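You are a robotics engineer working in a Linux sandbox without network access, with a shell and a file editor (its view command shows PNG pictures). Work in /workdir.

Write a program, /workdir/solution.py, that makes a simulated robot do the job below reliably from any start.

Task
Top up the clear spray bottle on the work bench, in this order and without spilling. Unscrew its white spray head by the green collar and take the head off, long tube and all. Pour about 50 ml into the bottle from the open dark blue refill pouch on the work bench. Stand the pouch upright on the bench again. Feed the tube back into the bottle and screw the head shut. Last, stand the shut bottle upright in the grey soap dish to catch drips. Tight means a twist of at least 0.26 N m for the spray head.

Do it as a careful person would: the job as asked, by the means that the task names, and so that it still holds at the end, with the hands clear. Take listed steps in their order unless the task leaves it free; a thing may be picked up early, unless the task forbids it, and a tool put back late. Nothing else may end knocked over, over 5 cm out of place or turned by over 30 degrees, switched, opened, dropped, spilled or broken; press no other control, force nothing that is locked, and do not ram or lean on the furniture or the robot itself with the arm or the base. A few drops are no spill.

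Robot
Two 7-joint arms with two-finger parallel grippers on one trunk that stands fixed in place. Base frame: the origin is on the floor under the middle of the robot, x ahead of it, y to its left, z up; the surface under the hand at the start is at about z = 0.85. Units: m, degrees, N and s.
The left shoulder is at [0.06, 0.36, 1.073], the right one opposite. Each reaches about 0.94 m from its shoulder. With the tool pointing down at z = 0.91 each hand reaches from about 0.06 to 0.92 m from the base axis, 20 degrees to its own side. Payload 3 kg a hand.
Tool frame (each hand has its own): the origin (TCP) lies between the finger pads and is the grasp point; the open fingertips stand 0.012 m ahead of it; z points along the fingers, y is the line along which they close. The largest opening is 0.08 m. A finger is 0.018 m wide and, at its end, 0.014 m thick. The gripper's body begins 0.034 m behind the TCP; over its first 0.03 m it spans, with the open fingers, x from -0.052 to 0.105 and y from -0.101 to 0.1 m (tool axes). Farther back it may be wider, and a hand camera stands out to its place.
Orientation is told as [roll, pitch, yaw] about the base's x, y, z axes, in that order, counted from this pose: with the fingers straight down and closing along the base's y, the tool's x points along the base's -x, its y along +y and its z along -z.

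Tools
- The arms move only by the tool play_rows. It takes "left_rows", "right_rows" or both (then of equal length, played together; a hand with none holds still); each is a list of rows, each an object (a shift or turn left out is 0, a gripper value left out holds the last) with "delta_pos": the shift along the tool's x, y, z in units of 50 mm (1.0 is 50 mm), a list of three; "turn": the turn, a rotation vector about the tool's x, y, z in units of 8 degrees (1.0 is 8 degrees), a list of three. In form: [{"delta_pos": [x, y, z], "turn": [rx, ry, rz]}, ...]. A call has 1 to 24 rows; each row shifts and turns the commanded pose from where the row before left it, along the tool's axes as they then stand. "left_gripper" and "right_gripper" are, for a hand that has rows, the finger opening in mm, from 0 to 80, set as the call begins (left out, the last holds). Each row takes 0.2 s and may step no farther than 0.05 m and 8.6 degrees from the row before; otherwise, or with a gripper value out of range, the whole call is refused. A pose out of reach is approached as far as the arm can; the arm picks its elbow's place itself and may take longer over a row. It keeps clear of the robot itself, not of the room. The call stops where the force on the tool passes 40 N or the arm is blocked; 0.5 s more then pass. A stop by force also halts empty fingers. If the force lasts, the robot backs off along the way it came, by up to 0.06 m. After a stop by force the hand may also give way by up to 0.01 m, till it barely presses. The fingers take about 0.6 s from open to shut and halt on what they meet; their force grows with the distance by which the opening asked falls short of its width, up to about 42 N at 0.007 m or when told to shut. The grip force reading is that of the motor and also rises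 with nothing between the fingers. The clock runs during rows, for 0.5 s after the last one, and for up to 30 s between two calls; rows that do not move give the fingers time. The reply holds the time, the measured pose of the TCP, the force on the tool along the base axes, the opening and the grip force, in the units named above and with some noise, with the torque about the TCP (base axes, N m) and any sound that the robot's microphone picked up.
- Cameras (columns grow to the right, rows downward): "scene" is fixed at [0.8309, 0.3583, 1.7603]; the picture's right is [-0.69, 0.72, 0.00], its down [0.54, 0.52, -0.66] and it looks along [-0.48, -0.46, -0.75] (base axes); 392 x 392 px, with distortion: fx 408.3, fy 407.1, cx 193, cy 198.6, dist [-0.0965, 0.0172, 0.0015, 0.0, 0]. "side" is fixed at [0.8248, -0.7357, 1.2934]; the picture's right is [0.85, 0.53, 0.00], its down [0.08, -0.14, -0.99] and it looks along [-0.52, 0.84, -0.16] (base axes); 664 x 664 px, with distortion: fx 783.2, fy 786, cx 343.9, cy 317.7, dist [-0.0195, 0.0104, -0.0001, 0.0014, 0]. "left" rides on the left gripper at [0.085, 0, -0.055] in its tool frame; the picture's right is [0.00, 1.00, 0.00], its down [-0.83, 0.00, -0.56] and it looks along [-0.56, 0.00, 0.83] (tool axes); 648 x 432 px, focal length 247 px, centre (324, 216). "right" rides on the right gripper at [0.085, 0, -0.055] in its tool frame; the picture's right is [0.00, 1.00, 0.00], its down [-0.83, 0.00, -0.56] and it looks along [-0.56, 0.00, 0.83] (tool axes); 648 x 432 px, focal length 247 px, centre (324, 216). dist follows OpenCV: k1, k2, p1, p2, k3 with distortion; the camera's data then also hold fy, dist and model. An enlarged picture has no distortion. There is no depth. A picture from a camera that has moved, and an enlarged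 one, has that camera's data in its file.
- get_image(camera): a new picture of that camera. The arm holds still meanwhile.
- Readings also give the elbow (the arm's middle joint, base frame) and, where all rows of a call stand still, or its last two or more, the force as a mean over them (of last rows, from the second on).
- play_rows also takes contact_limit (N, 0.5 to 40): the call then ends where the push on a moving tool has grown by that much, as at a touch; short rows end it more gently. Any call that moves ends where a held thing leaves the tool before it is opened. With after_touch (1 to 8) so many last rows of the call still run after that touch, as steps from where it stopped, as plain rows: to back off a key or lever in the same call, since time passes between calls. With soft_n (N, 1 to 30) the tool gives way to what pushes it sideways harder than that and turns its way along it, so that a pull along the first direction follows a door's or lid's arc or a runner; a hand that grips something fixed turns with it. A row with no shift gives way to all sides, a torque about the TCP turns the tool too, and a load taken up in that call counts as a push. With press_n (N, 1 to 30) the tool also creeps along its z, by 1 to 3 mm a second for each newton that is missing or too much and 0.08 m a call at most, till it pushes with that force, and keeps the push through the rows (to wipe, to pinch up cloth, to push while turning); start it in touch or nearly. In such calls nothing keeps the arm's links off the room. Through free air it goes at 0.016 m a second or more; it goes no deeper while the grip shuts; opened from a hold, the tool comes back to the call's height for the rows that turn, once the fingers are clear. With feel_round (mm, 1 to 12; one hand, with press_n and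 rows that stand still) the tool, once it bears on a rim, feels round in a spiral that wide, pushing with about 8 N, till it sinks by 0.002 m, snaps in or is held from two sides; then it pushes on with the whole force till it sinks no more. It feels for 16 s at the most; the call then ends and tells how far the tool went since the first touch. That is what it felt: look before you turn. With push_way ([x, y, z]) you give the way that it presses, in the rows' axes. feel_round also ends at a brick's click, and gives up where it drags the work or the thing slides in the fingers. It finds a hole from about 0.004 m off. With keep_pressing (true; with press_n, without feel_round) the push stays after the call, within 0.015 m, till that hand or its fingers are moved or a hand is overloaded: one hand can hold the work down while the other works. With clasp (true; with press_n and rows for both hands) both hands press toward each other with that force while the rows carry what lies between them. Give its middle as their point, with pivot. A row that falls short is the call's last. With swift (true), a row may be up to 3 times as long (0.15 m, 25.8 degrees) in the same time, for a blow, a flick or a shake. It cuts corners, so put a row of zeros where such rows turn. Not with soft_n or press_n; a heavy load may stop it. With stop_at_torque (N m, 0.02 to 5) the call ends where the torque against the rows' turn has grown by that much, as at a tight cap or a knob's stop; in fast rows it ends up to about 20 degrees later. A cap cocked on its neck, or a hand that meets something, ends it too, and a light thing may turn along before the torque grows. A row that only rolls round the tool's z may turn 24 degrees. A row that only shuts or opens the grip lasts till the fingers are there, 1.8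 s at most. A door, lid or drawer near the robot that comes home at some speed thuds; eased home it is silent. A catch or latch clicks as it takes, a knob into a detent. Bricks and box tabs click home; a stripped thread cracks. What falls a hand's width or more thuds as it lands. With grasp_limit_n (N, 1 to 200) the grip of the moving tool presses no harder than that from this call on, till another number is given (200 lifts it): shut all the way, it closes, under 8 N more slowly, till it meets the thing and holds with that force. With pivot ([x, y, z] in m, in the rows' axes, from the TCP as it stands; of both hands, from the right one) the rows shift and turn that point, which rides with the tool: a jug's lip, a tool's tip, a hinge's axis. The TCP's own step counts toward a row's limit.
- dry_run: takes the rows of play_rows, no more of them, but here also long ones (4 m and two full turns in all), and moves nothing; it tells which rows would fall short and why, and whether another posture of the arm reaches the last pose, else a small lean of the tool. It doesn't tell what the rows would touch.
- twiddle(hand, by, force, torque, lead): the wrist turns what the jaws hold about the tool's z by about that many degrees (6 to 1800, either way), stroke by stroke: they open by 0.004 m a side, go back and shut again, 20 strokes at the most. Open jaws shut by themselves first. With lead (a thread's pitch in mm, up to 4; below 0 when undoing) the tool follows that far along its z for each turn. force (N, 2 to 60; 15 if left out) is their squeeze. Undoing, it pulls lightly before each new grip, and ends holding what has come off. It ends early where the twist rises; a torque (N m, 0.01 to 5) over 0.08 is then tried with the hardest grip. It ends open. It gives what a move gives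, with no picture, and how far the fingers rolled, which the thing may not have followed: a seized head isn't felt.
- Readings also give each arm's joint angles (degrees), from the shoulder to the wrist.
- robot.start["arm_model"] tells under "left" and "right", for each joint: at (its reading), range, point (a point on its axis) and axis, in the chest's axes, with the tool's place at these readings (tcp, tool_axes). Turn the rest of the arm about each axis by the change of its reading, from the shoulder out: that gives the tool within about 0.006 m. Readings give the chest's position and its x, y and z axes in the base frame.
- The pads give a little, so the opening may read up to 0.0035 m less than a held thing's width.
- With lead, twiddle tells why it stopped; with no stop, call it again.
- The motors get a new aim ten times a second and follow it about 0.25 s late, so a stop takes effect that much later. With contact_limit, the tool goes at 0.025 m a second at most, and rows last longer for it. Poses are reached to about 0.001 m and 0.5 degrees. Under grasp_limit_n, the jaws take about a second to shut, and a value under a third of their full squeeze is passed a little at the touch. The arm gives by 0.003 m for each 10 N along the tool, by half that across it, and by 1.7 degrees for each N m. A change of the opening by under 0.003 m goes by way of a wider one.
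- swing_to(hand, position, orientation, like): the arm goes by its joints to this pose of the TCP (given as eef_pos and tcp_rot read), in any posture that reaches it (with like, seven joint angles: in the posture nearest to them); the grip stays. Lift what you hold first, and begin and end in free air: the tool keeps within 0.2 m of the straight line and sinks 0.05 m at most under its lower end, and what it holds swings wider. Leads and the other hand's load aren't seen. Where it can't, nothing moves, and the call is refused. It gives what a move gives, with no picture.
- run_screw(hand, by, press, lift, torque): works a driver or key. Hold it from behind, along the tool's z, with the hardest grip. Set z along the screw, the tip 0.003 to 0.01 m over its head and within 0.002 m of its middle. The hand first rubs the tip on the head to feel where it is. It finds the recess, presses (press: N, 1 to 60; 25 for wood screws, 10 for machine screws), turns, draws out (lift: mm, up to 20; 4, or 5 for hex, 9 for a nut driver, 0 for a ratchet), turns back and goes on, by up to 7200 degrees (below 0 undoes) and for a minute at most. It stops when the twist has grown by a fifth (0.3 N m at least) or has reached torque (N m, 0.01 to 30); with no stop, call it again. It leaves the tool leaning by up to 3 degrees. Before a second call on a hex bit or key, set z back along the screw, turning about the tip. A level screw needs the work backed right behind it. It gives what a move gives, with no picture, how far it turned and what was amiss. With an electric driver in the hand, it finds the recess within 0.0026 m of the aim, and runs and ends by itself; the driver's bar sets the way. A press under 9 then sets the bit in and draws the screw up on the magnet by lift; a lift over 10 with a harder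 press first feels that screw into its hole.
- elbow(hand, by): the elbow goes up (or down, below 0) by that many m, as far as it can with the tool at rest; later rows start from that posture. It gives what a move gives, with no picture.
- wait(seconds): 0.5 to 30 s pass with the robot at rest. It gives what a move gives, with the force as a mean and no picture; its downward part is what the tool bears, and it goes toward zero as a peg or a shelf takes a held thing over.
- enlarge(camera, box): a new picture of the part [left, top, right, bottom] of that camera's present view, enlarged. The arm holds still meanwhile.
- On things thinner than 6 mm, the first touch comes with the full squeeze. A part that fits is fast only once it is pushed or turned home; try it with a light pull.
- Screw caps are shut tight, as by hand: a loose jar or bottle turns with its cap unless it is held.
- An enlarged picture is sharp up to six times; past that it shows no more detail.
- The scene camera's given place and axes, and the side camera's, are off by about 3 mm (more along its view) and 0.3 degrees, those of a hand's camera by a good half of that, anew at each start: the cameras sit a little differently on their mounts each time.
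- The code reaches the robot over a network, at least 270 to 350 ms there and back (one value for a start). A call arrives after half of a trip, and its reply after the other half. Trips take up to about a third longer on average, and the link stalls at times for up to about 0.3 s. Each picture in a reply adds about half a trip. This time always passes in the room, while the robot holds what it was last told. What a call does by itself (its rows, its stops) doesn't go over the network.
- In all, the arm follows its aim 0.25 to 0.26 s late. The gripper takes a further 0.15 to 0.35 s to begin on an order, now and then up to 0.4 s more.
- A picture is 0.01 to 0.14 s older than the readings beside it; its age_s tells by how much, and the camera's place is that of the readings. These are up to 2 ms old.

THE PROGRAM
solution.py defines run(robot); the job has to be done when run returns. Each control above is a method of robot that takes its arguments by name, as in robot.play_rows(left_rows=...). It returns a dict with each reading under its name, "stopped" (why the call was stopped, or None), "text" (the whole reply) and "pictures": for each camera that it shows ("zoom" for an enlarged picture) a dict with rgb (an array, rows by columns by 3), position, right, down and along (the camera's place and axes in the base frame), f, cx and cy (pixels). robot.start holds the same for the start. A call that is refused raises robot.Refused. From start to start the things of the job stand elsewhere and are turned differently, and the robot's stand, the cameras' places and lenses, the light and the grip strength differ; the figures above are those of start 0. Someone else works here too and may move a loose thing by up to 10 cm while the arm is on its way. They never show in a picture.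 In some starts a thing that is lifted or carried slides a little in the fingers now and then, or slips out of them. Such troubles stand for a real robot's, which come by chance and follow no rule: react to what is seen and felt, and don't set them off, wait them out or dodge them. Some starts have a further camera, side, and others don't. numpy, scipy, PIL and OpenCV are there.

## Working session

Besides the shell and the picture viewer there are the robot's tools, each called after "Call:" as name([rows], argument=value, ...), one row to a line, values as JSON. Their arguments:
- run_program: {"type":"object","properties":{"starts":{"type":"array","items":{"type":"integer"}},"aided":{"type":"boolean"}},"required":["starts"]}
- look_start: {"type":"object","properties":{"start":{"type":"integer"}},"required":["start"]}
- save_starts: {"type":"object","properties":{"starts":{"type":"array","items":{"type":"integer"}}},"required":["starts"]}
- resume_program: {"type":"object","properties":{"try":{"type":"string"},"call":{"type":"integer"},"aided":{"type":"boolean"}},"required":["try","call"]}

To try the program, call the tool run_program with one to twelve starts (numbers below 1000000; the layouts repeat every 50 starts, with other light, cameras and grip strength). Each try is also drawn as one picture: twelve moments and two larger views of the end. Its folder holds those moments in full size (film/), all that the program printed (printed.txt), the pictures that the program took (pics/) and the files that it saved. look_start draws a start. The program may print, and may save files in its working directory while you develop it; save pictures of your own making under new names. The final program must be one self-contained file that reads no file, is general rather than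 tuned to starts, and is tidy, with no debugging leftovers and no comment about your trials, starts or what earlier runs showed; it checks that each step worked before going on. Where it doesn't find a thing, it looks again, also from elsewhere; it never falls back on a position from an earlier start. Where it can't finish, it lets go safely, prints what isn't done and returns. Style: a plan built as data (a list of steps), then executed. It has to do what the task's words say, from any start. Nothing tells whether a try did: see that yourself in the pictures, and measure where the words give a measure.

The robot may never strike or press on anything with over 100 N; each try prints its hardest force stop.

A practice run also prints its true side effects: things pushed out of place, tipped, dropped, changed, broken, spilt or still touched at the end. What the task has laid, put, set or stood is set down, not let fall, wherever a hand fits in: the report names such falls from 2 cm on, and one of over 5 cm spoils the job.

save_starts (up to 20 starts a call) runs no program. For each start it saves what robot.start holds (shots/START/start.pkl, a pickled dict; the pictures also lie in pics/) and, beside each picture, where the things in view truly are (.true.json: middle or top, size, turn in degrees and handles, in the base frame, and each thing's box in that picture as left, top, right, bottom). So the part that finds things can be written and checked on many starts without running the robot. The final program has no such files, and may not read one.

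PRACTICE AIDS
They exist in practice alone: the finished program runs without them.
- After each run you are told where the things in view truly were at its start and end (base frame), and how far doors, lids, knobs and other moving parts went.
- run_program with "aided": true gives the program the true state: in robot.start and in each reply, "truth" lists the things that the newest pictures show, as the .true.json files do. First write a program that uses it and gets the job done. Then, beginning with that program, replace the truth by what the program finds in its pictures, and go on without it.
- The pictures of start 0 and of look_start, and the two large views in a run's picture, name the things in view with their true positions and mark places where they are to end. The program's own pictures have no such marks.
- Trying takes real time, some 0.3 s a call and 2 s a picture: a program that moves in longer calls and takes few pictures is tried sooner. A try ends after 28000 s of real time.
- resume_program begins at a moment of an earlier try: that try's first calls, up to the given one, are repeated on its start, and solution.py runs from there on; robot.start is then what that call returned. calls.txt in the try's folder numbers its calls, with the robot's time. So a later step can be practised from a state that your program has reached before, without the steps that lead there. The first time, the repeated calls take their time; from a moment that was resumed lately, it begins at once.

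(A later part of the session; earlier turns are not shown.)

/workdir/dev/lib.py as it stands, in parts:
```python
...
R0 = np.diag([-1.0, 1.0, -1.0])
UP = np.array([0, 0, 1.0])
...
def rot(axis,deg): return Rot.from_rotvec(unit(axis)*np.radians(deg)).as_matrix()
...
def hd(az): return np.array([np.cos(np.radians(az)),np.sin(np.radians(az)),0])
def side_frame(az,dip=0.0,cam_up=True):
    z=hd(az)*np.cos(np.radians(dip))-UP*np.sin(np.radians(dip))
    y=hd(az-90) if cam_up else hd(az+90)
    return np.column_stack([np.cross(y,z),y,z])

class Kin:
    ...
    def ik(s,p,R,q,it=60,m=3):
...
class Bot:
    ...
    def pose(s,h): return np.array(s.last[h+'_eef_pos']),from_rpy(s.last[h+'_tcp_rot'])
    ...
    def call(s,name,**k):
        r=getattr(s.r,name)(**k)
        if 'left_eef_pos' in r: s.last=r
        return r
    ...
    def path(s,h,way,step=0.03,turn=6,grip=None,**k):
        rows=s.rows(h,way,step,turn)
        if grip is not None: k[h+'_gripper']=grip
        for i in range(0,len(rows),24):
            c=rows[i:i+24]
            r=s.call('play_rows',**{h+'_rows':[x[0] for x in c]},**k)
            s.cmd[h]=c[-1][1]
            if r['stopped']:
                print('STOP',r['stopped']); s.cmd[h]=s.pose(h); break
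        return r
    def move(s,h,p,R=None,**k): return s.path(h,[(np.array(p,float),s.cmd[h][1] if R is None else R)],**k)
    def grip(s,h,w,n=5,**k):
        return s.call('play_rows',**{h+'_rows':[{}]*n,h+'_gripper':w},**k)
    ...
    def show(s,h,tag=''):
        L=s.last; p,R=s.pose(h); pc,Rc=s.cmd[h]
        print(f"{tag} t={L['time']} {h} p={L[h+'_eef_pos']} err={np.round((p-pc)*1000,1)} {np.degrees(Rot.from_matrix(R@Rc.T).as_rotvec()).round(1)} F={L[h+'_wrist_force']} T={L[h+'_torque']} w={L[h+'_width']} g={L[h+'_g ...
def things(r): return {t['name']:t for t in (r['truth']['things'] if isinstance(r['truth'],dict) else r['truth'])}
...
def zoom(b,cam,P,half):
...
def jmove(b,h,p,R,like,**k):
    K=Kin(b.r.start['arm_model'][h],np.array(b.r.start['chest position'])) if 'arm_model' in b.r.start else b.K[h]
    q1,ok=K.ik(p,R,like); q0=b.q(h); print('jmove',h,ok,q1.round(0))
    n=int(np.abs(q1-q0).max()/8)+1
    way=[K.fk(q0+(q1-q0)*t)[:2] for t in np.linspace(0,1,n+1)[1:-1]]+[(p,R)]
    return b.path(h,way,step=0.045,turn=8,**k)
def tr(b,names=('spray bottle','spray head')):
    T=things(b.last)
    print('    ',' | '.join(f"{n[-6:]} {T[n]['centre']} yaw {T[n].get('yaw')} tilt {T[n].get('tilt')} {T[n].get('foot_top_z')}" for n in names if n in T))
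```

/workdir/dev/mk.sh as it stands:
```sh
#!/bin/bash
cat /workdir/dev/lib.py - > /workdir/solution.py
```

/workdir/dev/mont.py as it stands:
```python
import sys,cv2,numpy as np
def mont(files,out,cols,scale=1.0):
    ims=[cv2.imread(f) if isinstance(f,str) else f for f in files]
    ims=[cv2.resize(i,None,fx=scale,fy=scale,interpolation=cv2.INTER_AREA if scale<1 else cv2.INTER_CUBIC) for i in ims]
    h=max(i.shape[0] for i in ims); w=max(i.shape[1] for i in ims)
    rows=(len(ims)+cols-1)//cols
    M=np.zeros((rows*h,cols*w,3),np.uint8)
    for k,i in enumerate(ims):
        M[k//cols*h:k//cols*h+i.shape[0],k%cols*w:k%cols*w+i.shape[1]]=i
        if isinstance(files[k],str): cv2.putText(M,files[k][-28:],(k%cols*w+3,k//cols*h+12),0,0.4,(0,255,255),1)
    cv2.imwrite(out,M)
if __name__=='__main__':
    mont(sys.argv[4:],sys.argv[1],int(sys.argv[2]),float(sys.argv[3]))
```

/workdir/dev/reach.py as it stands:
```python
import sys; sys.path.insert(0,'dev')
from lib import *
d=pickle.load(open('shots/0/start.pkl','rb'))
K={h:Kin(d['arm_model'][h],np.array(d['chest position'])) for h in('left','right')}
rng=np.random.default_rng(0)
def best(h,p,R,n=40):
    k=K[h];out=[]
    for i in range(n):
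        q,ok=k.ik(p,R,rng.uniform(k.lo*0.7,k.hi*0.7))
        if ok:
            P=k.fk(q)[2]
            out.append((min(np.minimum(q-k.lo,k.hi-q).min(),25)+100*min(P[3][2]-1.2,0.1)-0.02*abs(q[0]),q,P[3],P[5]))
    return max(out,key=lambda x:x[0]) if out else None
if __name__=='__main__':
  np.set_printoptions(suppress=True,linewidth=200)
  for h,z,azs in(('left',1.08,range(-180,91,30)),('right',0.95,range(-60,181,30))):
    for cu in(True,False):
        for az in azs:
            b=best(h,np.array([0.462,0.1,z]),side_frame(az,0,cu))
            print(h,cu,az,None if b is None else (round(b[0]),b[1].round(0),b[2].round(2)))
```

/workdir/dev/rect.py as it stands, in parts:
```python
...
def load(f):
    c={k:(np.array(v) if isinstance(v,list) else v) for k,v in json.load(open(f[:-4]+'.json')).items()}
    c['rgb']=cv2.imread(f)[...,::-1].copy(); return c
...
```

View /workdir/tmp/m.png

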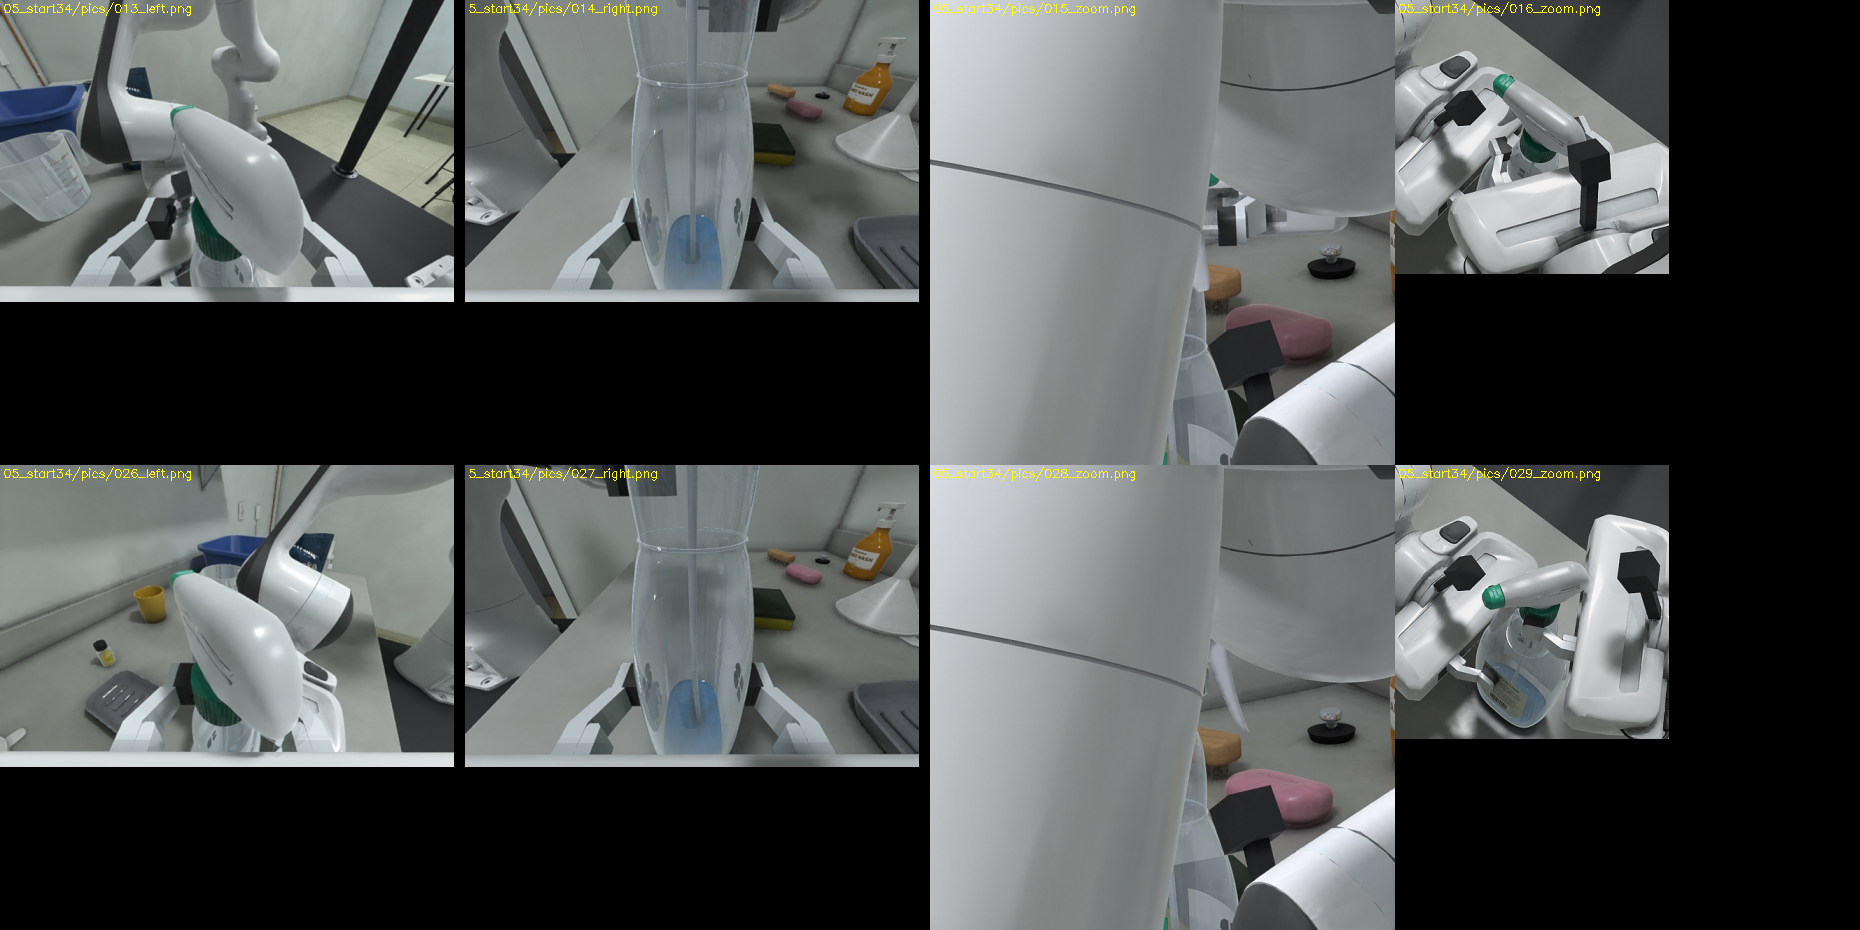

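```bash
cd /workdir; dev/mk.sh <<'E'
def run(robot):
    b=Bot(robot); T=things(robot.start)
    B=np.array(T['spray bottle']['centre'])
    C=np.array([B[0],B[1],1.079]); G=np.array([B[0],B[1]-0.018,0.94])
    Rr=side_frame(90,0)
    jmove(b,'right',G-hd(90)*0.09+UP*0.28,Rr,like=[2,0,10,129,115,64,18])
    b.move('right',G-hd(90)*0.07)
    b.move('right',G,step=0.01)
    b.grip('right',0,6,grasp_limit_n=30)
    H=C+UP*0.036
    Rz=lambda a: rot(UP,a)@R0
    b.move('left',H+UP*0.08,Rz(-90),grip=50)
    for k in range(8):
        b.move('left',H,step=0.02); b.grip('left',0,5,grasp_limit_n=30)
        for a in (-45,0,45,90):
            r=b.move('left',H,Rz(a),turn=8)
            L=b.last; print(k*180+a+90,L['left_wrist_force'],L['left_torque'],L['left_width'],end=''); tr(b,['spray head'])
            r=b.move('left',H+UP*0.003,step=0.001,contact_limit=2); L=b.last; print('     pull',L['left_eef_pos'],L['left_wrist_force'],end=''); tr(b,['spray head'])
            if not r['stopped']:
                r=b.move('left',H+UP*0.02,step=0.003,contact_limit=2)
                if not r['stopped']:
                    b.move('left',H+UP*0.26,step=0.02)
                    b.grip('right',80); b.move('right',G-hd(90)*0.08); b.move('right',G-hd(90)*0.08+UP*0.15)
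                    zoom(b,'right',C,0.04)
                    b.move('left',H+UP*0.26,Rz(0)); tr(b)
                    zoom(b,'right',C,0.04)
                    b.move('right',G-hd(90)*0.12+UP*0.33)
                    b.call('get_image',camera='right')
                    return
            b.move('left',H)
        b.grip('left',50); b.move('left',H+UP*0.05)
        b.path('left',[(H+UP*0.05,Rz(a)) for a in (0,-90)],turn=8)
E
```

```text
(no output)
```

Call:
run_program(starts=[34], aided=true)

```text
start 34: the program ran to its end; ended at 116 s after 58 calls; force stops 0; side effects: spray bench/cap is still touched; picture: runs/006_start34/film.png
truly, at the start (base frame, m): spray bottle middle [0.43, 0.159, 0.969], turned -90.0 degrees; open refill pouch middle [0.465, -0.258, 0.975], turned 2.0 degrees; bench top top [0.585, -0.02, 0.85], turned -90.0 degrees; soap dish middle [0.641, 0.149, 0.862], turned -177.0 degrees; spray head middle [0.43, 0.158, 0.999], turned -90.0 degrees; spray nozzle middle [0.43, 0.111, 1.12], turned to 90.0 degrees (shut 0.0, open 90.0); trigger middle [0.43, 0.125, 1.088], turned to -0.0 degrees (shut 0.0, open 19.0); clay mask jar middle [0.87, -0.19, 1.367], turned -80.0 degrees; lid middle [0.87, -0.19, 1.39], turned -80.0 degrees; mouthwash bottle middle [0.87, -0.06, 1.448], turned -89.0 degrees; shower gel bottle middle [0.87, 0.06, 1.43], turned -98.0 degrees; measuring jug middle [0.64, -0.211, 0.922], turned -120.0 degrees
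truly, at the end (base frame, m): spray bottle middle [0.43, 0.159, 0.969], turned -90.0 degrees; open refill pouch middle [0.465, -0.258, 0.975], turned 2.0 degrees; bench top top [0.585, -0.02, 0.85], turned -90.0 degrees; soap dish middle [0.641, 0.149, 0.862], turned -177.0 degrees; spray head middle [0.429, 0.16, 1.264], turned 0.0 degrees; trigger middle [0.461, 0.161, 1.353], turned to -0.0 degrees (shut 0.0, open 19.0); spray nozzle middle [0.476, 0.161, 1.384], turned to 90.0 degrees (shut 0.0, open 90.0); junior shampoo bottle middle [0.87, 0.17, 1.439], turned -80.0 degrees
truly, parts that move: spray nozzle turns from 0 (shut) to 90 (open) degrees: 90 at the start, 90 to 90 on the way, 90 at the end; trigger turns from 0 (shut) to 19 (open) degrees: -0 at the start, -0 to -0 on the way, -0 at the end
 pose now lies on the row's line, as far along as the tool got
     pull [0.43, 0.1594, 1.1168] [0.5, -0.1, -1.3]     y head [0.43, 0.16, 1.001] yaw 90.0 tilt 0 [0.863, 1.139]
225 [-0.3, 1.2, 3.6] [0.01, -0.02, -0.05] 0.0255     y head [0.43, 0.159, 1.001] yaw 135.0 tilt 0 [0.864, 1.139]
STOP stopped in row 3 (left hand): the force on the tool changed by as much as was asked; the commanded pose now lies on the row's line, as far along as the tool got
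     pull [0.4303, 0.1591, 1.116] [0.6, -0.7, -1.3]     y head [0.43, 0.16, 1.001] yaw 135.0 tilt 0 [0.864, 1.139]
270 [-0.2, 0.6, 0.1] [0.16, 0.14, -0.04] 0.0255     y head [0.43, 0.159, 1.002] yaw 180.0 tilt 0 [0.864, 1.139]
STOP stopped in row 3 (left hand): the force on the tool changed by as much as was asked; the commanded pose now lies on the row's line, as far along as the tool got
     pull [0.4302, 0.1593, 1.1168] [-0.1, -0.2, -1.7]     y head [0.429, 0.159, 1.002] yaw 180.0 tilt 0 [0.864, 1.139]
315 [1.2, 0.4, 4.1] [0.04, 0.09, -0.04] 0.0255     y head [0.429, 0.158, 1.002] yaw -135.0 tilt 0 [0.864, 1.14]
     pull [0.4295, 0.158, 1.1169] [0.8, 0.1, 0.4]     y head [0.429, 0.158, 1.002] yaw -135.0 tilt 0 [0.864, 1.14]
STOP stopped in row 2 (left hand): the force on the tool changed by as much as was asked; the commanded pose now lies on the row's line, as far along as the tool got
360 [-0.2, 0.8, 5.0] [-0.06, 0.07, -0.02] 0.0255     y head [0.43, 0.159, 1.003] yaw -90.0 tilt 0 [0.865, 1.14]
STOP stopped in row 3 (left hand): the force on the tool changed by as much as was asked; the commanded pose now lies on the row's line, as far along as the tool got
     pull [0.4298, 0.1592, 1.1173] [-0.3, -0.1, -1.3]     y head [0.43, 0.159, 1.003] yaw -90.0 tilt 0 [0.865, 1.14]
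405 [-1.1, 0.5, -0.3] [0.05, -0.02, 0.0] 0.0255     y head [0.43, 0.159, 1.003] yaw -45.0 tilt 0 [0.865, 1.141]
STOP stopped in row 3 (left hand): the force on the tool changed by as much as was asked; the commanded pose now lies on the row's line, as far along as the tool got
     pull [0.4307, 0.1584, 1.1148] [0.4, 0.1, -0.7]     y head [0.43, 0.159, 1.003] yaw -45.0 tilt 0 [0.865, 1.141]
450 [0.8, 0.3, -0.3] [0.02, -0.05, -0.01] 0.0255     y head [0.43, 0.159, 1.004] yaw 0.0 tilt 0 [0.866, 1.141]
     pull [0.4293, 0.1598, 1.1184] [-0.2, 0.8, -0.6]     y head [0.429, 0.16, 1.007] yaw 0.0 tilt 0 [0.869, 1.144]
     bottle [0.43, 0.159, 0.969] yaw -90.0 tilt 0 [0.85, 1.088] | y head [0.429, 0.161, 1.264] yaw 0.0 tilt 0 [1.126, 1.401]
```

```bash
cd /workdir; grep -v STOP runs/006_start34/printed.txt | head -5; python3 dev/mont.py tmp/m.png 3 1 $(ls runs/006_start34/pics/*.png | grep -v 000_)
```

```text
jmove right True [ 13. -17.  19. 138. 112.  66.  56.]
45 [-0.5, 0.5, -0.3] [0.03, 0.02, -0.02] 0.0253     y head [0.43, 0.158, 1.0] yaw -45.0 tilt 0 [0.862, 1.137]
     pull [0.4292, 0.1591, 1.1154] [-0.1, -0.2, -0.5]     y head [0.43, 0.158, 1.0] yaw -45.0 tilt 0 [0.862, 1.137]
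90 [-1.4, 1.1, 4.0] [0.04, 0.13, -0.05] 0.0253     y head [0.431, 0.159, 1.0] yaw 0.0 tilt 0 [0.862, 1.138]
     pull [0.43, 0.1586, 1.1159] [0.6, -1.0, -0.1]     y head [0.431, 0.159, 1.0] yaw 0.0 tilt 0 [0.862, 1.138]
```

View /workdir/tmp/m.png

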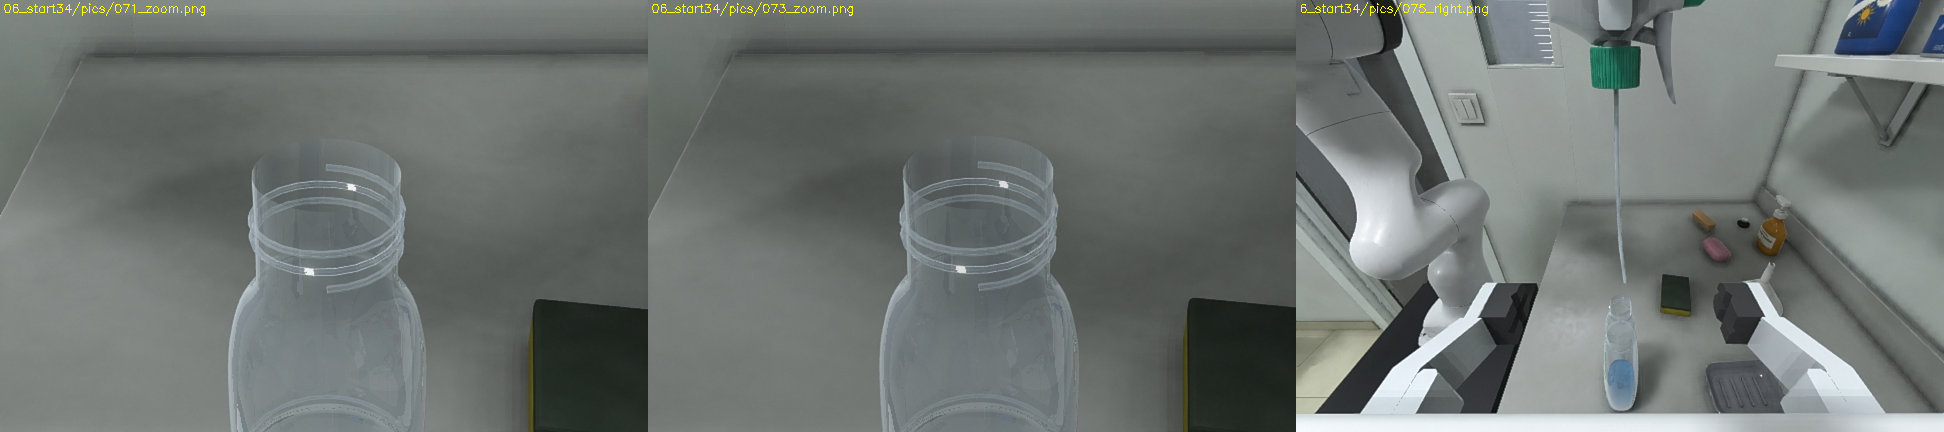

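```bash
cd /workdir; sed -i "s/print('STOP',r\['stopped'\])/print('STOP',r['stopped'][:70])/" dev/lib.py; dev/mk.sh <<'E'
def run(robot):
    b=Bot(robot); T=things(robot.start)
    B=np.array(T['spray bottle']['centre'])
    C=np.array([B[0],B[1],1.079]); G=np.array([B[0],B[1]-0.018,0.94])
    Rr=side_frame(90,0)
    jmove(b,'right',G-hd(90)*0.09+UP*0.28,Rr,like=[2,0,10,129,115,64,18])
    b.move('right',G-hd(90)*0.10+UP*0.07)
    H=C+UP*0.036
    Rz=lambda a: rot(UP,a)@R0
    b.move('left',H+UP*0.08,Rz(-90),grip=50)
    for a in (-90,90):
        b.move('left',H+UP*0.05,Rz(0)); b.move('left',H+UP*0.05,Rz(a))
        b.move('left',H,step=0.02)
        b.move('left',C,step=0.001,contact_limit=3); b.show('left'); tr(b)
        b.move('left',b.pose('left')[0]+UP*0.0005)
        b.grip('left',0,5); b.show('left'); tr(b)
        zoom(b,'right',C+UP*0.03,0.05)
        b.grip('left',50)
        b.move('left',H+UP*0.05)
E
```

```text
(no output)
```

Call:
run_program(starts=[34], aided=true)

```text
start 34: the program ran to its end; ended at 55 s after 22 calls; force stops 0; side effects: none; picture: runs/007_start34/film.png
truly, at the start (base frame, m): spray bottle middle [0.43, 0.159, 0.969], turned -90.0 degrees; open refill pouch middle [0.465, -0.258, 0.975], turned 2.0 degrees; bench top top [0.585, -0.02, 0.85], turned -90.0 degrees; soap dish middle [0.641, 0.149, 0.862], turned -177.0 degrees; spray head middle [0.43, 0.158, 0.999], turned -90.0 degrees; spray nozzle middle [0.43, 0.111, 1.12], turned to 90.0 degrees (shut 0.0, open 90.0); trigger middle [0.43, 0.125, 1.088], turned to -0.0 degrees (shut 0.0, open 19.0); clay mask jar middle [0.87, -0.19, 1.367], turned -80.0 degrees; lid middle [0.87, -0.19, 1.39], turned -80.0 degrees; mouthwash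 bottle middle [0.87, -0.06, 1.448], turned -89.0 degrees; shower gel bottle middle [0.87, 0.06, 1.43], turned -98.0 degrees; measuring jug middle [0.64, -0.211, 0.922], turned -120.0 degrees
truly, at the end (base frame, m): spray bottle middle [0.429, 0.16, 0.969], turned -90.0 degrees; open refill pouch middle [0.465, -0.258, 0.975], turned 2.0 degrees; bench top top [0.585, -0.02, 0.85], turned -90.0 degrees; soap dish middle [0.641, 0.149, 0.862], turned -177.0 degrees; spray head middle [0.429, 0.159, 0.999], turned -90.0 degrees; spray nozzle middle [0.43, 0.111, 1.12], turned to 90.0 degrees (shut 0.0, open 90.0); trigger middle [0.429, 0.126, 1.088], turned to -0.0 degrees (shut 0.0, open 19.0); measuring jug middle [0.64, -0.211, 0.922], turned -120.0 degrees; vial cap middle [0.77, 0.109, 0.904], turned -90.0 degrees; scouring sponge middle [0.56, 0.35, 0.865]; oil vial middle [0.77, 0.109, 0.879], turned -90.0 degrees; plastic tumbler middle [0.82, -0.071, 0.896], turned -90.0 degrees
truly, parts that move: spray nozzle turns from 0 (shut) to 90 (open) degrees: 90 at the start, 90 to 90 on the way, 90 at the end; trigger turns from 0 (shut) to 19 (open) degrees: -0 at the start, -0 to -0 on the way, -0 at the end
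jmove right True [ 13. -17.  19. 138. 112.  66.  56.]
STOP stopped in row 16 (left hand): the force on the tool changed by as muc
 t=26.4 left p=[0.43, 0.1586, 1.1017] err=[0. 0. 0.] [0. 0. 0.] F=[0.4, -0.5, 0.2] T=[-0.03, -0.03, -0.01] w=0.05 g=0.0 q=[28.0, -23.0, 0.0, 138.0, -0.0, 65.0, -61.0] el=[0.0177, 0.3787, 1.3963]
     bottle [0.43, 0.159, 0.969] yaw -90.0 tilt 0 [0.85, 1.088] | y head [0.43, 0.158, 0.999] yaw -90.0 tilt 0 [0.862, 1.137]
 t=29.7 left p=[0.4297, 0.159, 1.1042] err=[-0.3  0.4  2. ] [-0.1 -0.1 -0. ] F=[-0.6, -0.3, 3.1] T=[-0.06, 0.03, -0.01] w=0.0251 g=51.6 q=[28.0, -24.0, 0.0, 138.0, -0.0, 66.0, -62.0] el=[0.0152, 0.3849, 1.3964]
     bottle [0.429, 0.159, 0.969] yaw -90.0 tilt 0 [0.85, 1.088] | y head [0.43, 0.159, 0.999] yaw -90.0 tilt 0 [0.861, 1.137]
STOP stopped in row 15 (left hand): the force on the tool changed by as muc
 t=47.2 left p=[0.4297, 0.1594, 1.1023] err=[0. 0. 0.] [0. 0. 0.] F=[0.3, -1.4, 0.3] T=[0.0, 0.01, -0.03] w=0.0499 g=0.0 q=[-4.0, -27.0, 29.0, 138.0, 14.0, 66.0, 106.0] el=[-0.0151, 0.3154, 1.3876]
     bottle [0.429, 0.16, 0.969] yaw -90.0 tilt 0 [0.85, 1.088] | y head [0.429, 0.159, 0.999] yaw -90.0 tilt 0 [0.862, 1.137]
 t=50.7 left p=[0.4297, 0.1594, 1.1023] err=[ 0.   0.  -0.5] [0. 0. 0.] F=[-0.3, -0.4, -0.6] T=[0.03, -0.01, 0.02] w=0.0313 g=51.7 q=[-4.0, -27.0, 29.0, 138.0, 14.0, 66.0, 106.0] el=[-0.0151, 0.3154, 1.3876]
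     bottle [0.429, 0.16, 0.969] yaw -90.0 tilt 0 [0.85, 1.088] | y head [0.429, 0.159, 0.999] yaw -90.0 tilt 0 [0.862, 1.137]
```

```bash
cd /workdir; python3 dev/mont.py tmp/m.png 3 1 $(ls runs/007_start34/pics/*.png | grep -v 000_)
```

```text
(no output)
```

View /workdir/tmp/m.png

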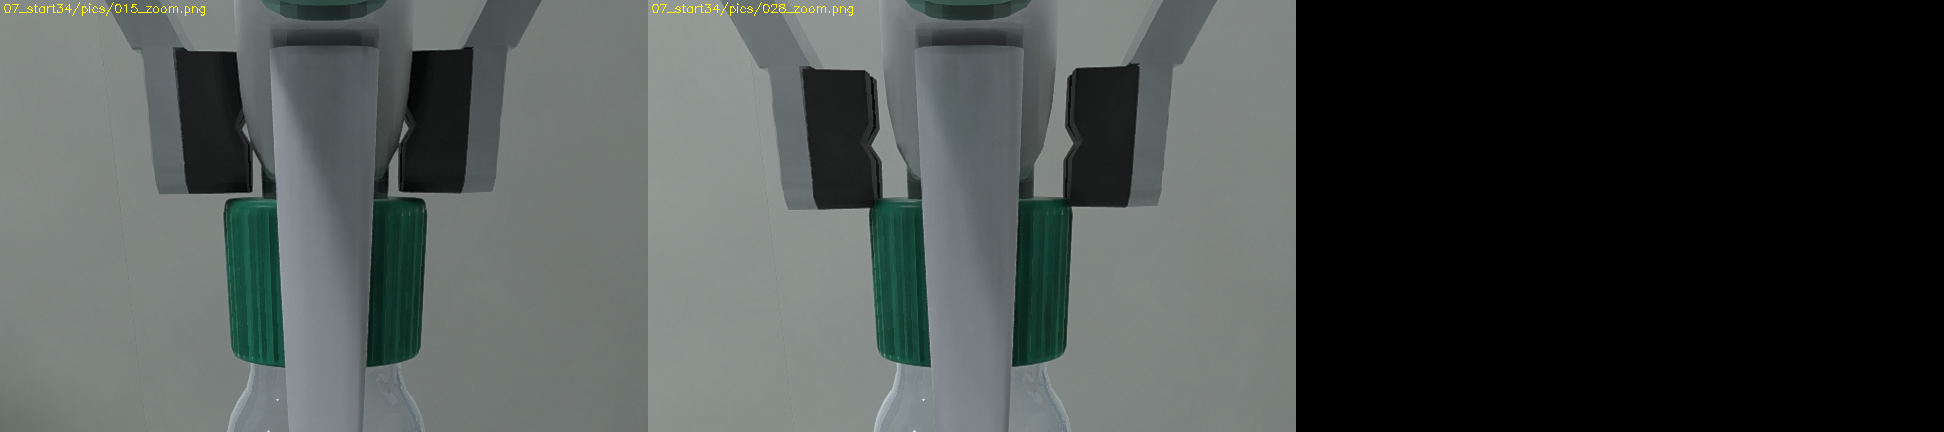

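```bash
cd /workdir; python3 - <<'E'
import pickle
d=pickle.load(open('shots/0/start.pkl','rb'))
s=open('dev/lib.py').read()
s=s.replace("K=Kin(b.r.start['arm_model'][h],np.array(b.r.start['chest position'])) if 'arm_model' in b.r.start else b.K[h]","K=Kin(AM[h],np.array([0,0,1.073]))")
s+="AM="+repr(d['arm_model'])+"\n"
s=s.replace(" el={L[h+'_elbow']}","")
open('dev/lib.py','w').write(s)
E
dev/mk.sh <<'E'
def run(robot):
    b=Bot.__new__(Bot); b.r=robot; b.call('wait',seconds=0.5); b.cmd={h:b.pose(h) for h in('left','right')}
    print('arm_model' in robot.start)
    PN=['open refill pouch']
    P=np.array([0.465,-0.258,0.85]); yaw=2
    b.move('left',[0.45,0.32,1.38])
    Rz=lambda a: rot(UP,a)@R0
    jmove(b,'right',P+UP*0.38,Rz(yaw),like=[11,-17,8,110,2,90,20])
    for s in (0.5,1,2,4):
        F=np.array([b.call('wait',seconds=s)['right_mean force'] for i in range(12)]); print(s,F.mean(0).round(3),F.std(0).round(3))
    b.move('right',P+UP*0.27,grip=30); b.move('right',P+UP*0.235,step=0.005,contact_limit=3)
    b.grip('right',0,5,grasp_limit_n=200); b.show('right'); tr(b,PN)
    b.move('right',P+UP*0.25,step=0.005); b.show('right'); tr(b,PN)
    print([b.call('wait',seconds=3)['right_mean force'] for i in range(3)])
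    Q=np.array([0.42,-0.33,0.85]); az=60
    b.move('right',Q+UP*0.25,Rz(az),step=0.015,turn=5); b.show('right'); tr(b,PN)
    b.move('right',Q+UP*0.235,step=0.003); b.show('right'); tr(b,PN)
    b.grip('right',40); b.move('right',Q+UP*0.36); tr(b,PN)
    G=Q-hd(az)*0.034+UP*0.09
    jmove(b,'right',G-hd(az)*0.08+UP*0.26,side_frame(az),like=[-20,0,0,140,80,90,30])
    b.move('right',G-hd(az)*0.08,grip=80); b.show('right')
    b.call('get_image',camera='right')
    b.move('right',G,step=0.01); b.show('right')
    print([b.call('wait',seconds=3)['right_mean force'] for i in range(3)])
    for f in (3,6,10,15,20,30,45):
        b.grip('right',0,6,grasp_limit_n=f); print(f,b.last['right_width'],b.last['right_grip_force'],b.last['right_mean force'],end=''); tr(b,PN)
        if f in (3,45): b.call('get_image',camera='right')
    b.move('right',G+UP*0.02,step=0.005); b.show('right'); tr(b,PN)
    print([b.call('wait',seconds=3)['right_mean force'] for i in range(3)]); tr(b,PN)
    print(things(b.last)[PN[0]])
E
```

```text
(no output)
```

Call:
resume_program(try="006_start34", call=58, aided=true)

```text
start 34: the program ran to its end; ended at 343 s after 84 calls; force stops 0; side effects: spray bench/cap is still touched; pouch bench is still touched; picture: runs/008_start34/film.png
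truly, at the start (base frame, m): spray bottle middle [0.43, 0.159, 0.969], turned -90.0 degrees; open refill pouch middle [0.465, -0.258, 0.975], turned 2.0 degrees; bench top top [0.585, -0.02, 0.85], turned -90.0 degrees; soap dish middle [0.641, 0.149, 0.862], turned -177.0 degrees; spray head middle [0.43, 0.158, 0.999], turned -90.0 degrees; spray nozzle middle [0.43, 0.111, 1.12], turned to 90.0 degrees (shut 0.0, open 90.0); trigger middle [0.43, 0.125, 1.088], turned to -0.0 degrees (shut 0.0, open 19.0); clay mask jar middle [0.87, -0.19, 1.367], turned -80.0 degrees; lid middle [0.87, -0.19, 1.39], turned -80.0 degrees; mouthwash bottle middle [0.87, -0.06, 1.448], turned -89.0 degrees; shower gel bottle middle [0.87, 0.06, 1.43], turned -98.0 degrees; measuring jug middle [0.64, -0.211, 0.922], turned -120.0 degrees
truly, at the end (base frame, m): spray bottle middle [0.43, 0.159, 0.969], turned -90.0 degrees; open refill pouch middle [0.42, -0.327, 0.995], turned 61.0 degrees; bench top top [0.585, -0.02, 0.85], turned -90.0 degrees; soap dish middle [0.641, 0.149, 0.862], turned -177.0 degrees; spray head middle [0.45, 0.32, 1.268], turned 0.0 degrees; trigger middle [0.483, 0.32, 1.357], turned to -0.0 degrees (shut 0.0, open 19.0); spray nozzle middle [0.497, 0.321, 1.389], turned to 90.0 degrees (shut 0.0, open 90.0); bottle brush middle [0.525, -0.541, 0.882], turned -88.0 degrees; measuring jug middle [0.64, -0.211, 0.922], turned -120.0 degrees; washing up bowl middle [0.75, -0.541, 0.925], turned -90.0 degrees; soda crystals tub middle [0.87, 0.33, 1.405], turned -89.0 degrees; junior shampoo bottle middle [0.87, 0.17, 1.439], turned -80.0 degrees
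truly, parts that move: spray nozzle turns from 0 (shut) to 90 (open) degrees: 90 at the start, 90 to 90 on the way, 90 at the end; trigger turns from 0 (shut) to 19 (open) degrees: -0 at the start, -0 to -0 on the way, -0 at the end
4  0.5  0. ] [0.2 0.1 0.1] F=[-0.4, 0.0, -0.6] T=[-0.03, 0.03, 0.0] w=0.0017 g=52.4 q=[7.0, -24.0, 6.0, 139.0, 3.0, 65.0, 9.0]
      pouch [0.465, -0.257, 0.99] yaw 2.0 tilt 0 [0.865, 1.116]
[[-0.07, -0.12, -1.37], [0.19, 0.03, -1.41], [-0.03, -0.07, -1.45]]
 t=280.5 right p=[0.4197, -0.3291, 1.1004] err=[-0.3  0.9  0.4] [ 0.3  0.2 -0.1] F=[-0.1, -0.2, -1.1] T=[0.01, -0.02, -0.01] w=0.0017 g=51.4 q=[14.0, -35.0, -8.0, 148.0, -5.0, 68.0, -50.0]
      pouch [0.42, -0.328, 0.991] yaw 60.0 tilt 0 [0.865, 1.117]
 t=282.3 right p=[0.4196, -0.3291, 1.0853] err=[-0.4  0.9  0.3] [0.2 0.1 0.3] F=[0.0, -0.2, 0.8] T=[-0.09, 0.0, -0.01] w=0.0017 g=51.9 q=[14.0, -35.0, -9.0, 149.0, -5.0, 65.0, -51.0]
      pouch [0.42, -0.328, 0.976] yaw 60.0 tilt 0 [0.85, 1.102]
      pouch [0.419, -0.327, 0.975] yaw 60.0 tilt 0 [0.85, 1.101]
jmove right True [-37. -38. -17. 158.  71. 102.  59.]
 t=296.4 right p=[0.3635, -0.4277, 0.9408] err=[0.5 1.  0.8] [ 0.2 -0.1 -0. ] F=[1.0, 0.1, 0.1] T=[-0.01, 0.07, 0.0] w=0.0796 g=0.0 q=[-14.0, 9.0, -38.0, 158.0, 70.0, 101.0, 12.0]
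 t=299.5 right p=[0.4028, -0.3572, 0.9401] err=[-0.2  2.2  0.1] [0.2 0.  0.1] F=[-0.6, 0.6, 0.1] T=[0.0, 0.0, -0.01] w=0.0796 g=0.0 q=[-7.0, 6.0, -30.0, 162.0, 84.0, 94.0, 13.0]
[[0.11, 0.01, -0.06], [-0.01, 0.18, 0.0], [0.1, -0.13, -0.05]]
3 0.042 2.6 [0.1, 0.18, 0.0]      pouch [0.42, -0.328, 0.975] yaw 61.0 tilt 0 [0.85, 1.101]
6 0.0411 4.4 [0.09, 0.13, 0.06]      pouch [0.42, -0.328, 0.975] yaw 61.0 tilt 0 [0.85, 1.101]
10 0.0406 6.4 [0.17, 0.23, -0.12]      pouch [0.42, -0.328, 0.975] yaw 61.0 tilt 0 [0.85, 1.101]
15 0.0389 12.1 [0.25, 0.0, 0.08]      pouch [0.42, -0.328, 0.975] yaw 61.0 tilt 0 [0.85, 1.101]
20 0.0381 17.1 [0.0, 0.02, -0.04]      pouch [0.42, -0.328, 0.975] yaw 61.0 tilt 0 [0.85, 1.101]
30 0.0369 25.8 [-0.01, 0.0, -0.18]      pouch [0.42, -0.328, 0.975] yaw 61.0 tilt 0 [0.85, 1.101]
45 0.0361 37.8 [-0.01, 0.1, -0.2]      pouch [0.42, -0.328, 0.975] yaw 61.0 tilt 0 [0.85, 1.101]
 t=331.2 right p=[0.4027, -0.3574, 0.9599] err=[-0.3  2.  -0.1] [ 0.1  0.1 -0. ] F=[0.5, 0.1, -1.0] T=[-0.09, 0.04, 0.03] w=0.0361 g=38.3 q=[-7.0, 0.0, -30.0, 163.0, 83.0, 92.0, 17.0]
      pouch [0.42, -0.328, 0.995] yaw 61.0 tilt 0 [0.87, 1.121]
[[0.05, 0.04, -1.16], [-0.01, -0.06, -1.36], [-0.01, 0.03, -1.27]]
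      pouch [0.42, -0.327, 0.995] yaw 61.0 tilt 1 [0.869, 1.121]
{'name': 'open refill pouch', 'centre': [0.42, -0.327, 0.995], 'size': [0.126, 0.056, 0.251], 'yaw': 61.0, 'tilt': 1, 'foot_top_z': [0.869, 1.121]}
```

```bash
cd /workdir; head -8 runs/008_start34/printed.txt; tail -1 runs/008_start34/calls.txt; python3 dev/mont.py tmp/m.png 3 0.8 $(ls runs/008_start34/pics/*right.png | tail -3)
```

```text
True
jmove right True [ 10. -25.   4. 121.   2.  84.  11.]
0.5 [ 0.047 -0.017 -0.063] [0.128 0.213 0.094]
1 [0.038 0.011 0.024] [0.074 0.136 0.111]
2 [-0.009  0.026  0.037] [0.079 0.094 0.11 ]
4 [-0.022 -0.033  0.007] [0.06  0.057 0.076]
 t=264.2 right p=[0.4644, -0.2564, 1.0852] err=[-0.6  1.6  0.2] [0.1 0.1 0.1] F=[-0.6, -0.2, -0.3] T=[-0.1, 0.02, -0.02] w=0.0017 g=52.3 q=[7.0, -24.0, 7.0, 141.0, 3.0, 63.0, 10.0]
      pouch [0.465, -0.256, 0.976] yaw 2.0 tilt 0 [0.85, 1.101]
142 342.7 s wait
```

View /workdir/tmp/m.png

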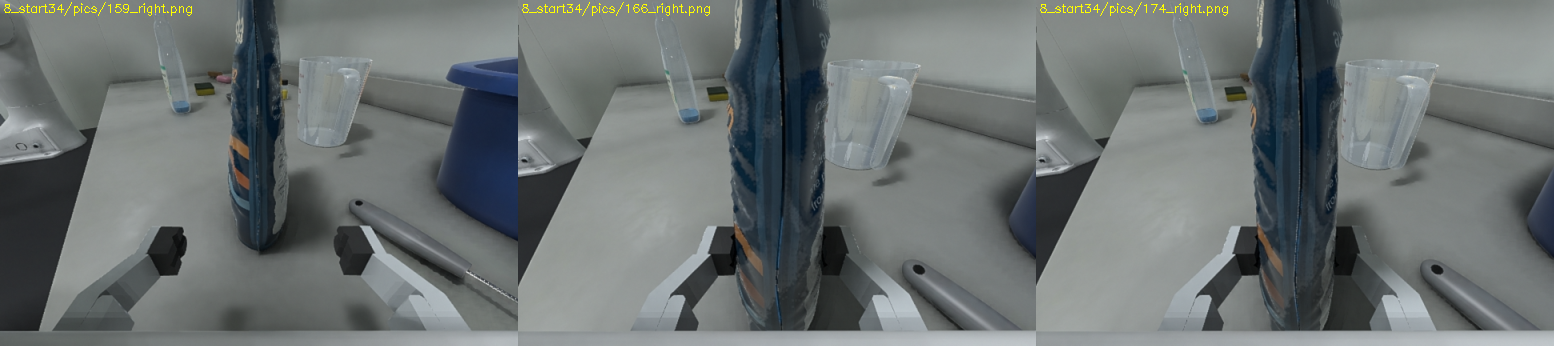

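```bash
cd /workdir; cat > dev/reach2.py <<'E'
import sys; sys.path.insert(0,'dev')
from reach import *
np.set_printoptions(suppress=True,linewidth=200)
def rng_(h,W,z,back):
    s=-1 if h=='left' else 1; k=K[h]; out=[]
    q0,ok=k.ik(np.r_[W,z]-back*hd(s*100),side_frame(s*100),[5,5,0,140,85,92,36],m=8)
    for d in(-5,5):
        q=q0;a=100
        while 0<a<180:
            q1,ok=k.ik(np.r_[W,z]-back*hd(s*(a+d)),side_frame(s*(a+d)),q,m=8)
            if not ok or np.abs(q1-q).max()>15: break
            q=q1;a+=d
        out.append(a)
    return out
for W in [(0.42,0),(0.46,0),(0.5,0),(0.55,0),(0.63,0),(0.46,0.1),(0.5,0.1),(0.55,0.1),(0.63,.1),(0.36,0.15),(0.38,0.21),(0.44,0.36),(0.72,0.0),(0.84,0.1)]:
    print(W,[(h,rng_(h,W,1.08,0),rng_(h,W,1.08,0.08),rng_(h,W,0.96,0.02),rng_(h,W,0.96,0.08)) for h in K])
E
python3 dev/reach2.py
```

```text
(0.42, 0) [('left', [60, 180], [75, 180], [60, 180], [70, 180]), ('right', [60, 180], [75, 180], [60, 180], [70, 180])]
(0.46, 0) [('left', [60, 180], [55, 170], [60, 180], [55, 170]), ('right', [60, 180], [55, 170], [60, 180], [55, 170])]
(0.5, 0) [('left', [55, 180], [55, 160], [55, 175], [55, 155]), ('right', [55, 180], [55, 160], [55, 175], [55, 155])]
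(0.55, 0) [('left', [55, 165], [50, 145], [55, 160], [50, 145]), ('right', [55, 165], [50, 145], [55, 160], [50, 145])]
(0.63, 0) [('left', [50, 145], [45, 130], [50, 135], [50, 130]), ('right', [50, 145], [45, 130], [50, 135], [50, 130])]
(0.46, 0.1) [('left', [50, 180], [70, 180], [50, 180], [65, 180]), ('right', [65, 180], [65, 160], [65, 170], [65, 160])]
(0.5, 0.1) [('left', [45, 180], [60, 165], [45, 180], [55, 165]), ('right', [65, 165], [60, 150], [65, 160], [60, 150])]
(0.55, 0.1) [('left', [45, 175], [40, 150], [45, 165], [45, 150]), ('right', [60, 155], [60, 140], [60, 150], [60, 140])]
(0.63, 0.1) [('left', [40, 150], [40, 130], [40, 140], [40, 130]), ('right', [55, 135], [55, 125], [55, 130], [55, 125])]
(0.36, 0.15) [('left', [95, 180], [90, 180], [85, 180], [85, 180]), ('right', [75, 180], [75, 175], [75, 180], [75, 170])]
(0.38, 0.21) [('left', [85, 180], [80, 180], [80, 180], [80, 180]), ('right', [75, 175], [75, 160], [75, 170], [75, 160])]
(0.44, 0.36) [('left', [55, 180], [55, 180], [50, 180], [50, 180]), ('right', [75, 140], [75, 135], [75, 135], [75, 135])]
(0.72, 0.0) [('left', [45, 120], [45, 110], [45, 115], [45, 110]), ('right', [45, 120], [45, 110], [45, 115], [45, 110])]
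(0.84, 0.1) [('left', [100, 100], [100, 100], [100, 100], [100, 100]), ('right', [100, 100], [100, 100], [100, 100], [100, 100])]
```

```bash
cd /workdir; cat >> dev/lib.py <<'E'
def both(b,poses,**k):
    rows={}
    for h,way in poses.items():
        rr=b.rows(h,way,step=0.05,turn=8.5); rows[h+'_rows']=[x[0] for x in rr]; b.cmd[h]=rr[-1][1]
    r=b.call('play_rows',**rows,**k)
    if r['stopped']:
        print('STOP',r['stopped'][:200])
        for h in poses: b.cmd[h]=b.pose(h)
    return r
def resume(robot):
    b=Bot.__new__(Bot); b.r=robot; b.call('wait',seconds=0.5); b.cmd={h:b.pose(h) for h in('left','right')}; return b
def extra(r):
    return {k:v for k,v in r.items() if not k.startswith(('left','right','chest','text','truth','pictures','time')) and v is not None}
Rz=lambda a: rot(UP,a)@R0
SG={'left':-1,'right':1}
E
dev/mk.sh <<'E'
def run(robot):
    b=Bot(robot); T=things(robot.start); PN=['open refill pouch']
    B=np.r_[T['spray bottle']['centre'][:2],0.85]; P=np.r_[T[PN[0]]['centre'][:2],0.85]; yaw=T[PN[0]]['yaw']
    W=np.array([0.48,0.05,0.85]); Q=np.array([0.42,-0.39,0.85]); az=75
    b.move('right',P+UP*0.30,Rz(yaw),grip=30); b.move('right',P+UP*0.235,step=0.015)
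    b.grip('right',0,5); b.move('right',P+UP*0.27,step=0.01)
    b.move('right',Q+UP*0.27,Rz(az),step=0.015,turn=5)
    b.move('right',Q+UP*0.235,step=0.005)
    b.grip('right',40); b.move('right',Q+UP*0.40); tr(b,PN)
    col=lambda X,a,back=0,dz=0:(X+UP*(0.229+dz)-hd(a)*back,side_frame(a))
    body=lambda X,a,back=0:(X+UP*0.11-hd(a)*(back+0.018),side_frame(a))
    jmove(b,'left',*col(B,-100,0.07,0.15),like=[7,-6,2,148,97,85,38])
    b.path('left',[col(B,-100,0.07),col(B,-100,0.02)],grip=50); b.move('left',*col(B,-100),step=0.007)
    b.grip('left',0,5); b.path('left',[col(B,-100,0,0.01),col(W,-100,0,0.01),col(W,-100,0,0.003),col(W,-100)],step=0.01); b.show('left'); tr(b)
    jmove(b,'right',body(W,90,0.06)[0]+UP*0.28,side_frame(90),like=[2,0,10,129,115,64,18])
    b.move('right',*body(W,90,0.06),grip=80); b.move('right',*body(W,90),step=0.012); b.grip('right',0,5,grasp_limit_n=35); b.show('right'); tr(b)
    rel=0
    def stroke(t,a0,a1,th0,th1):
        nonlocal rel
        h='left' if t=='right' else 'right'; d=(a1-a0)-(th1-th0); n=int(max(abs(a1-a0),abs(th1-th0))/5)+1
        S=np.linspace(0,1,n+1)[1:]
        r=both(b,{t:[col(W,a0+s*(a1-a0),0,(rel+s*d)/360*0.0032) for s in S],h:[body(W,SG[h]*90+th0+s*(th1-th0)) for s in S]})
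        rel+=d; b.show(t,rel); tr(b); print(extra(r))
    def arc(f,h,a0,a1,*a):
        b.path(h,[f(W,x,*a) for x in np.linspace(a0,a1,int(abs(a1-a0)/6)+2)])
    dz=lambda:rel/360*0.0032
    def back(t,a0,a1):
        b.grip(t,46,3); arc(col,t,a0,a1,0.012,dz()); b.move(t,*col(W,a1,0,dz()),step=0.005); b.grip(t,0,5,grasp_limit_n=200); b.show(t); tr(b)
    def swap(t,a0,th0,th1,a1):
        h='left' if t=='right' else 'right'
        b.grip(t,46,3); b.move(t,*col(W,a0,0.078))
        arc(body,h,SG[h]*90+th0,SG[h]*90+th1)
        a=SG[t]*90+th1
        arc(col,t,a0,a,0.078); b.move(t,*body(W,a,0.06),grip=80); b.move(t,*body(W,a),step=0.012)
        b.grip(h,80,4);b.grip(t,0,5,grasp_limit_n=35); b.show(t); tr(b)
        a=SG[h]*90+th1
        b.path(h,[body(W,a,0.06),col(W,a,0.078)]); arc(col,h,a,a1,0.078); b.call('get_image',camera=h)
        b.move(h,*col(W,a1,0,dz()),step=0.012,grip=46); b.grip(h,0,5,grasp_limit_n=200); b.show(h); tr(b)
    back('left',-100,-135); stroke('left',-135,-65,0,-20)
    swap('left',-65,-20,20,65); stroke('right',65,135,20,-20)
    b.grip('right',46,3); arc(body,'left',-110,-90); back('right',135,65); stroke('right',65,135,0,-20)
    swap('right',135,-20,20,-135); stroke('left',-135,-65,20,-20)
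    back('left',-65,-115); a=-115; th=-20
    for i in range(9):
        r=b.move('left',*col(W,a,0,dz()+0.004),step=0.002); r=b.call('wait',seconds=0.5); print('pull',r['left_mean force'],r['right_mean force']); b.show('left'); tr(b)
        if r['left_mean force'][2]>-1.2: break
        b.move('left',*col(W,a,0,dz()))
        stroke('left',a,a+7,th,th-2); a+=7; th-=2
    b.move('left',*col(W,a,0,0.25),step=0.015); b.show('left'); tr(b)
    b.call('get_image',camera='left')
E
```

```text
(no output)
```

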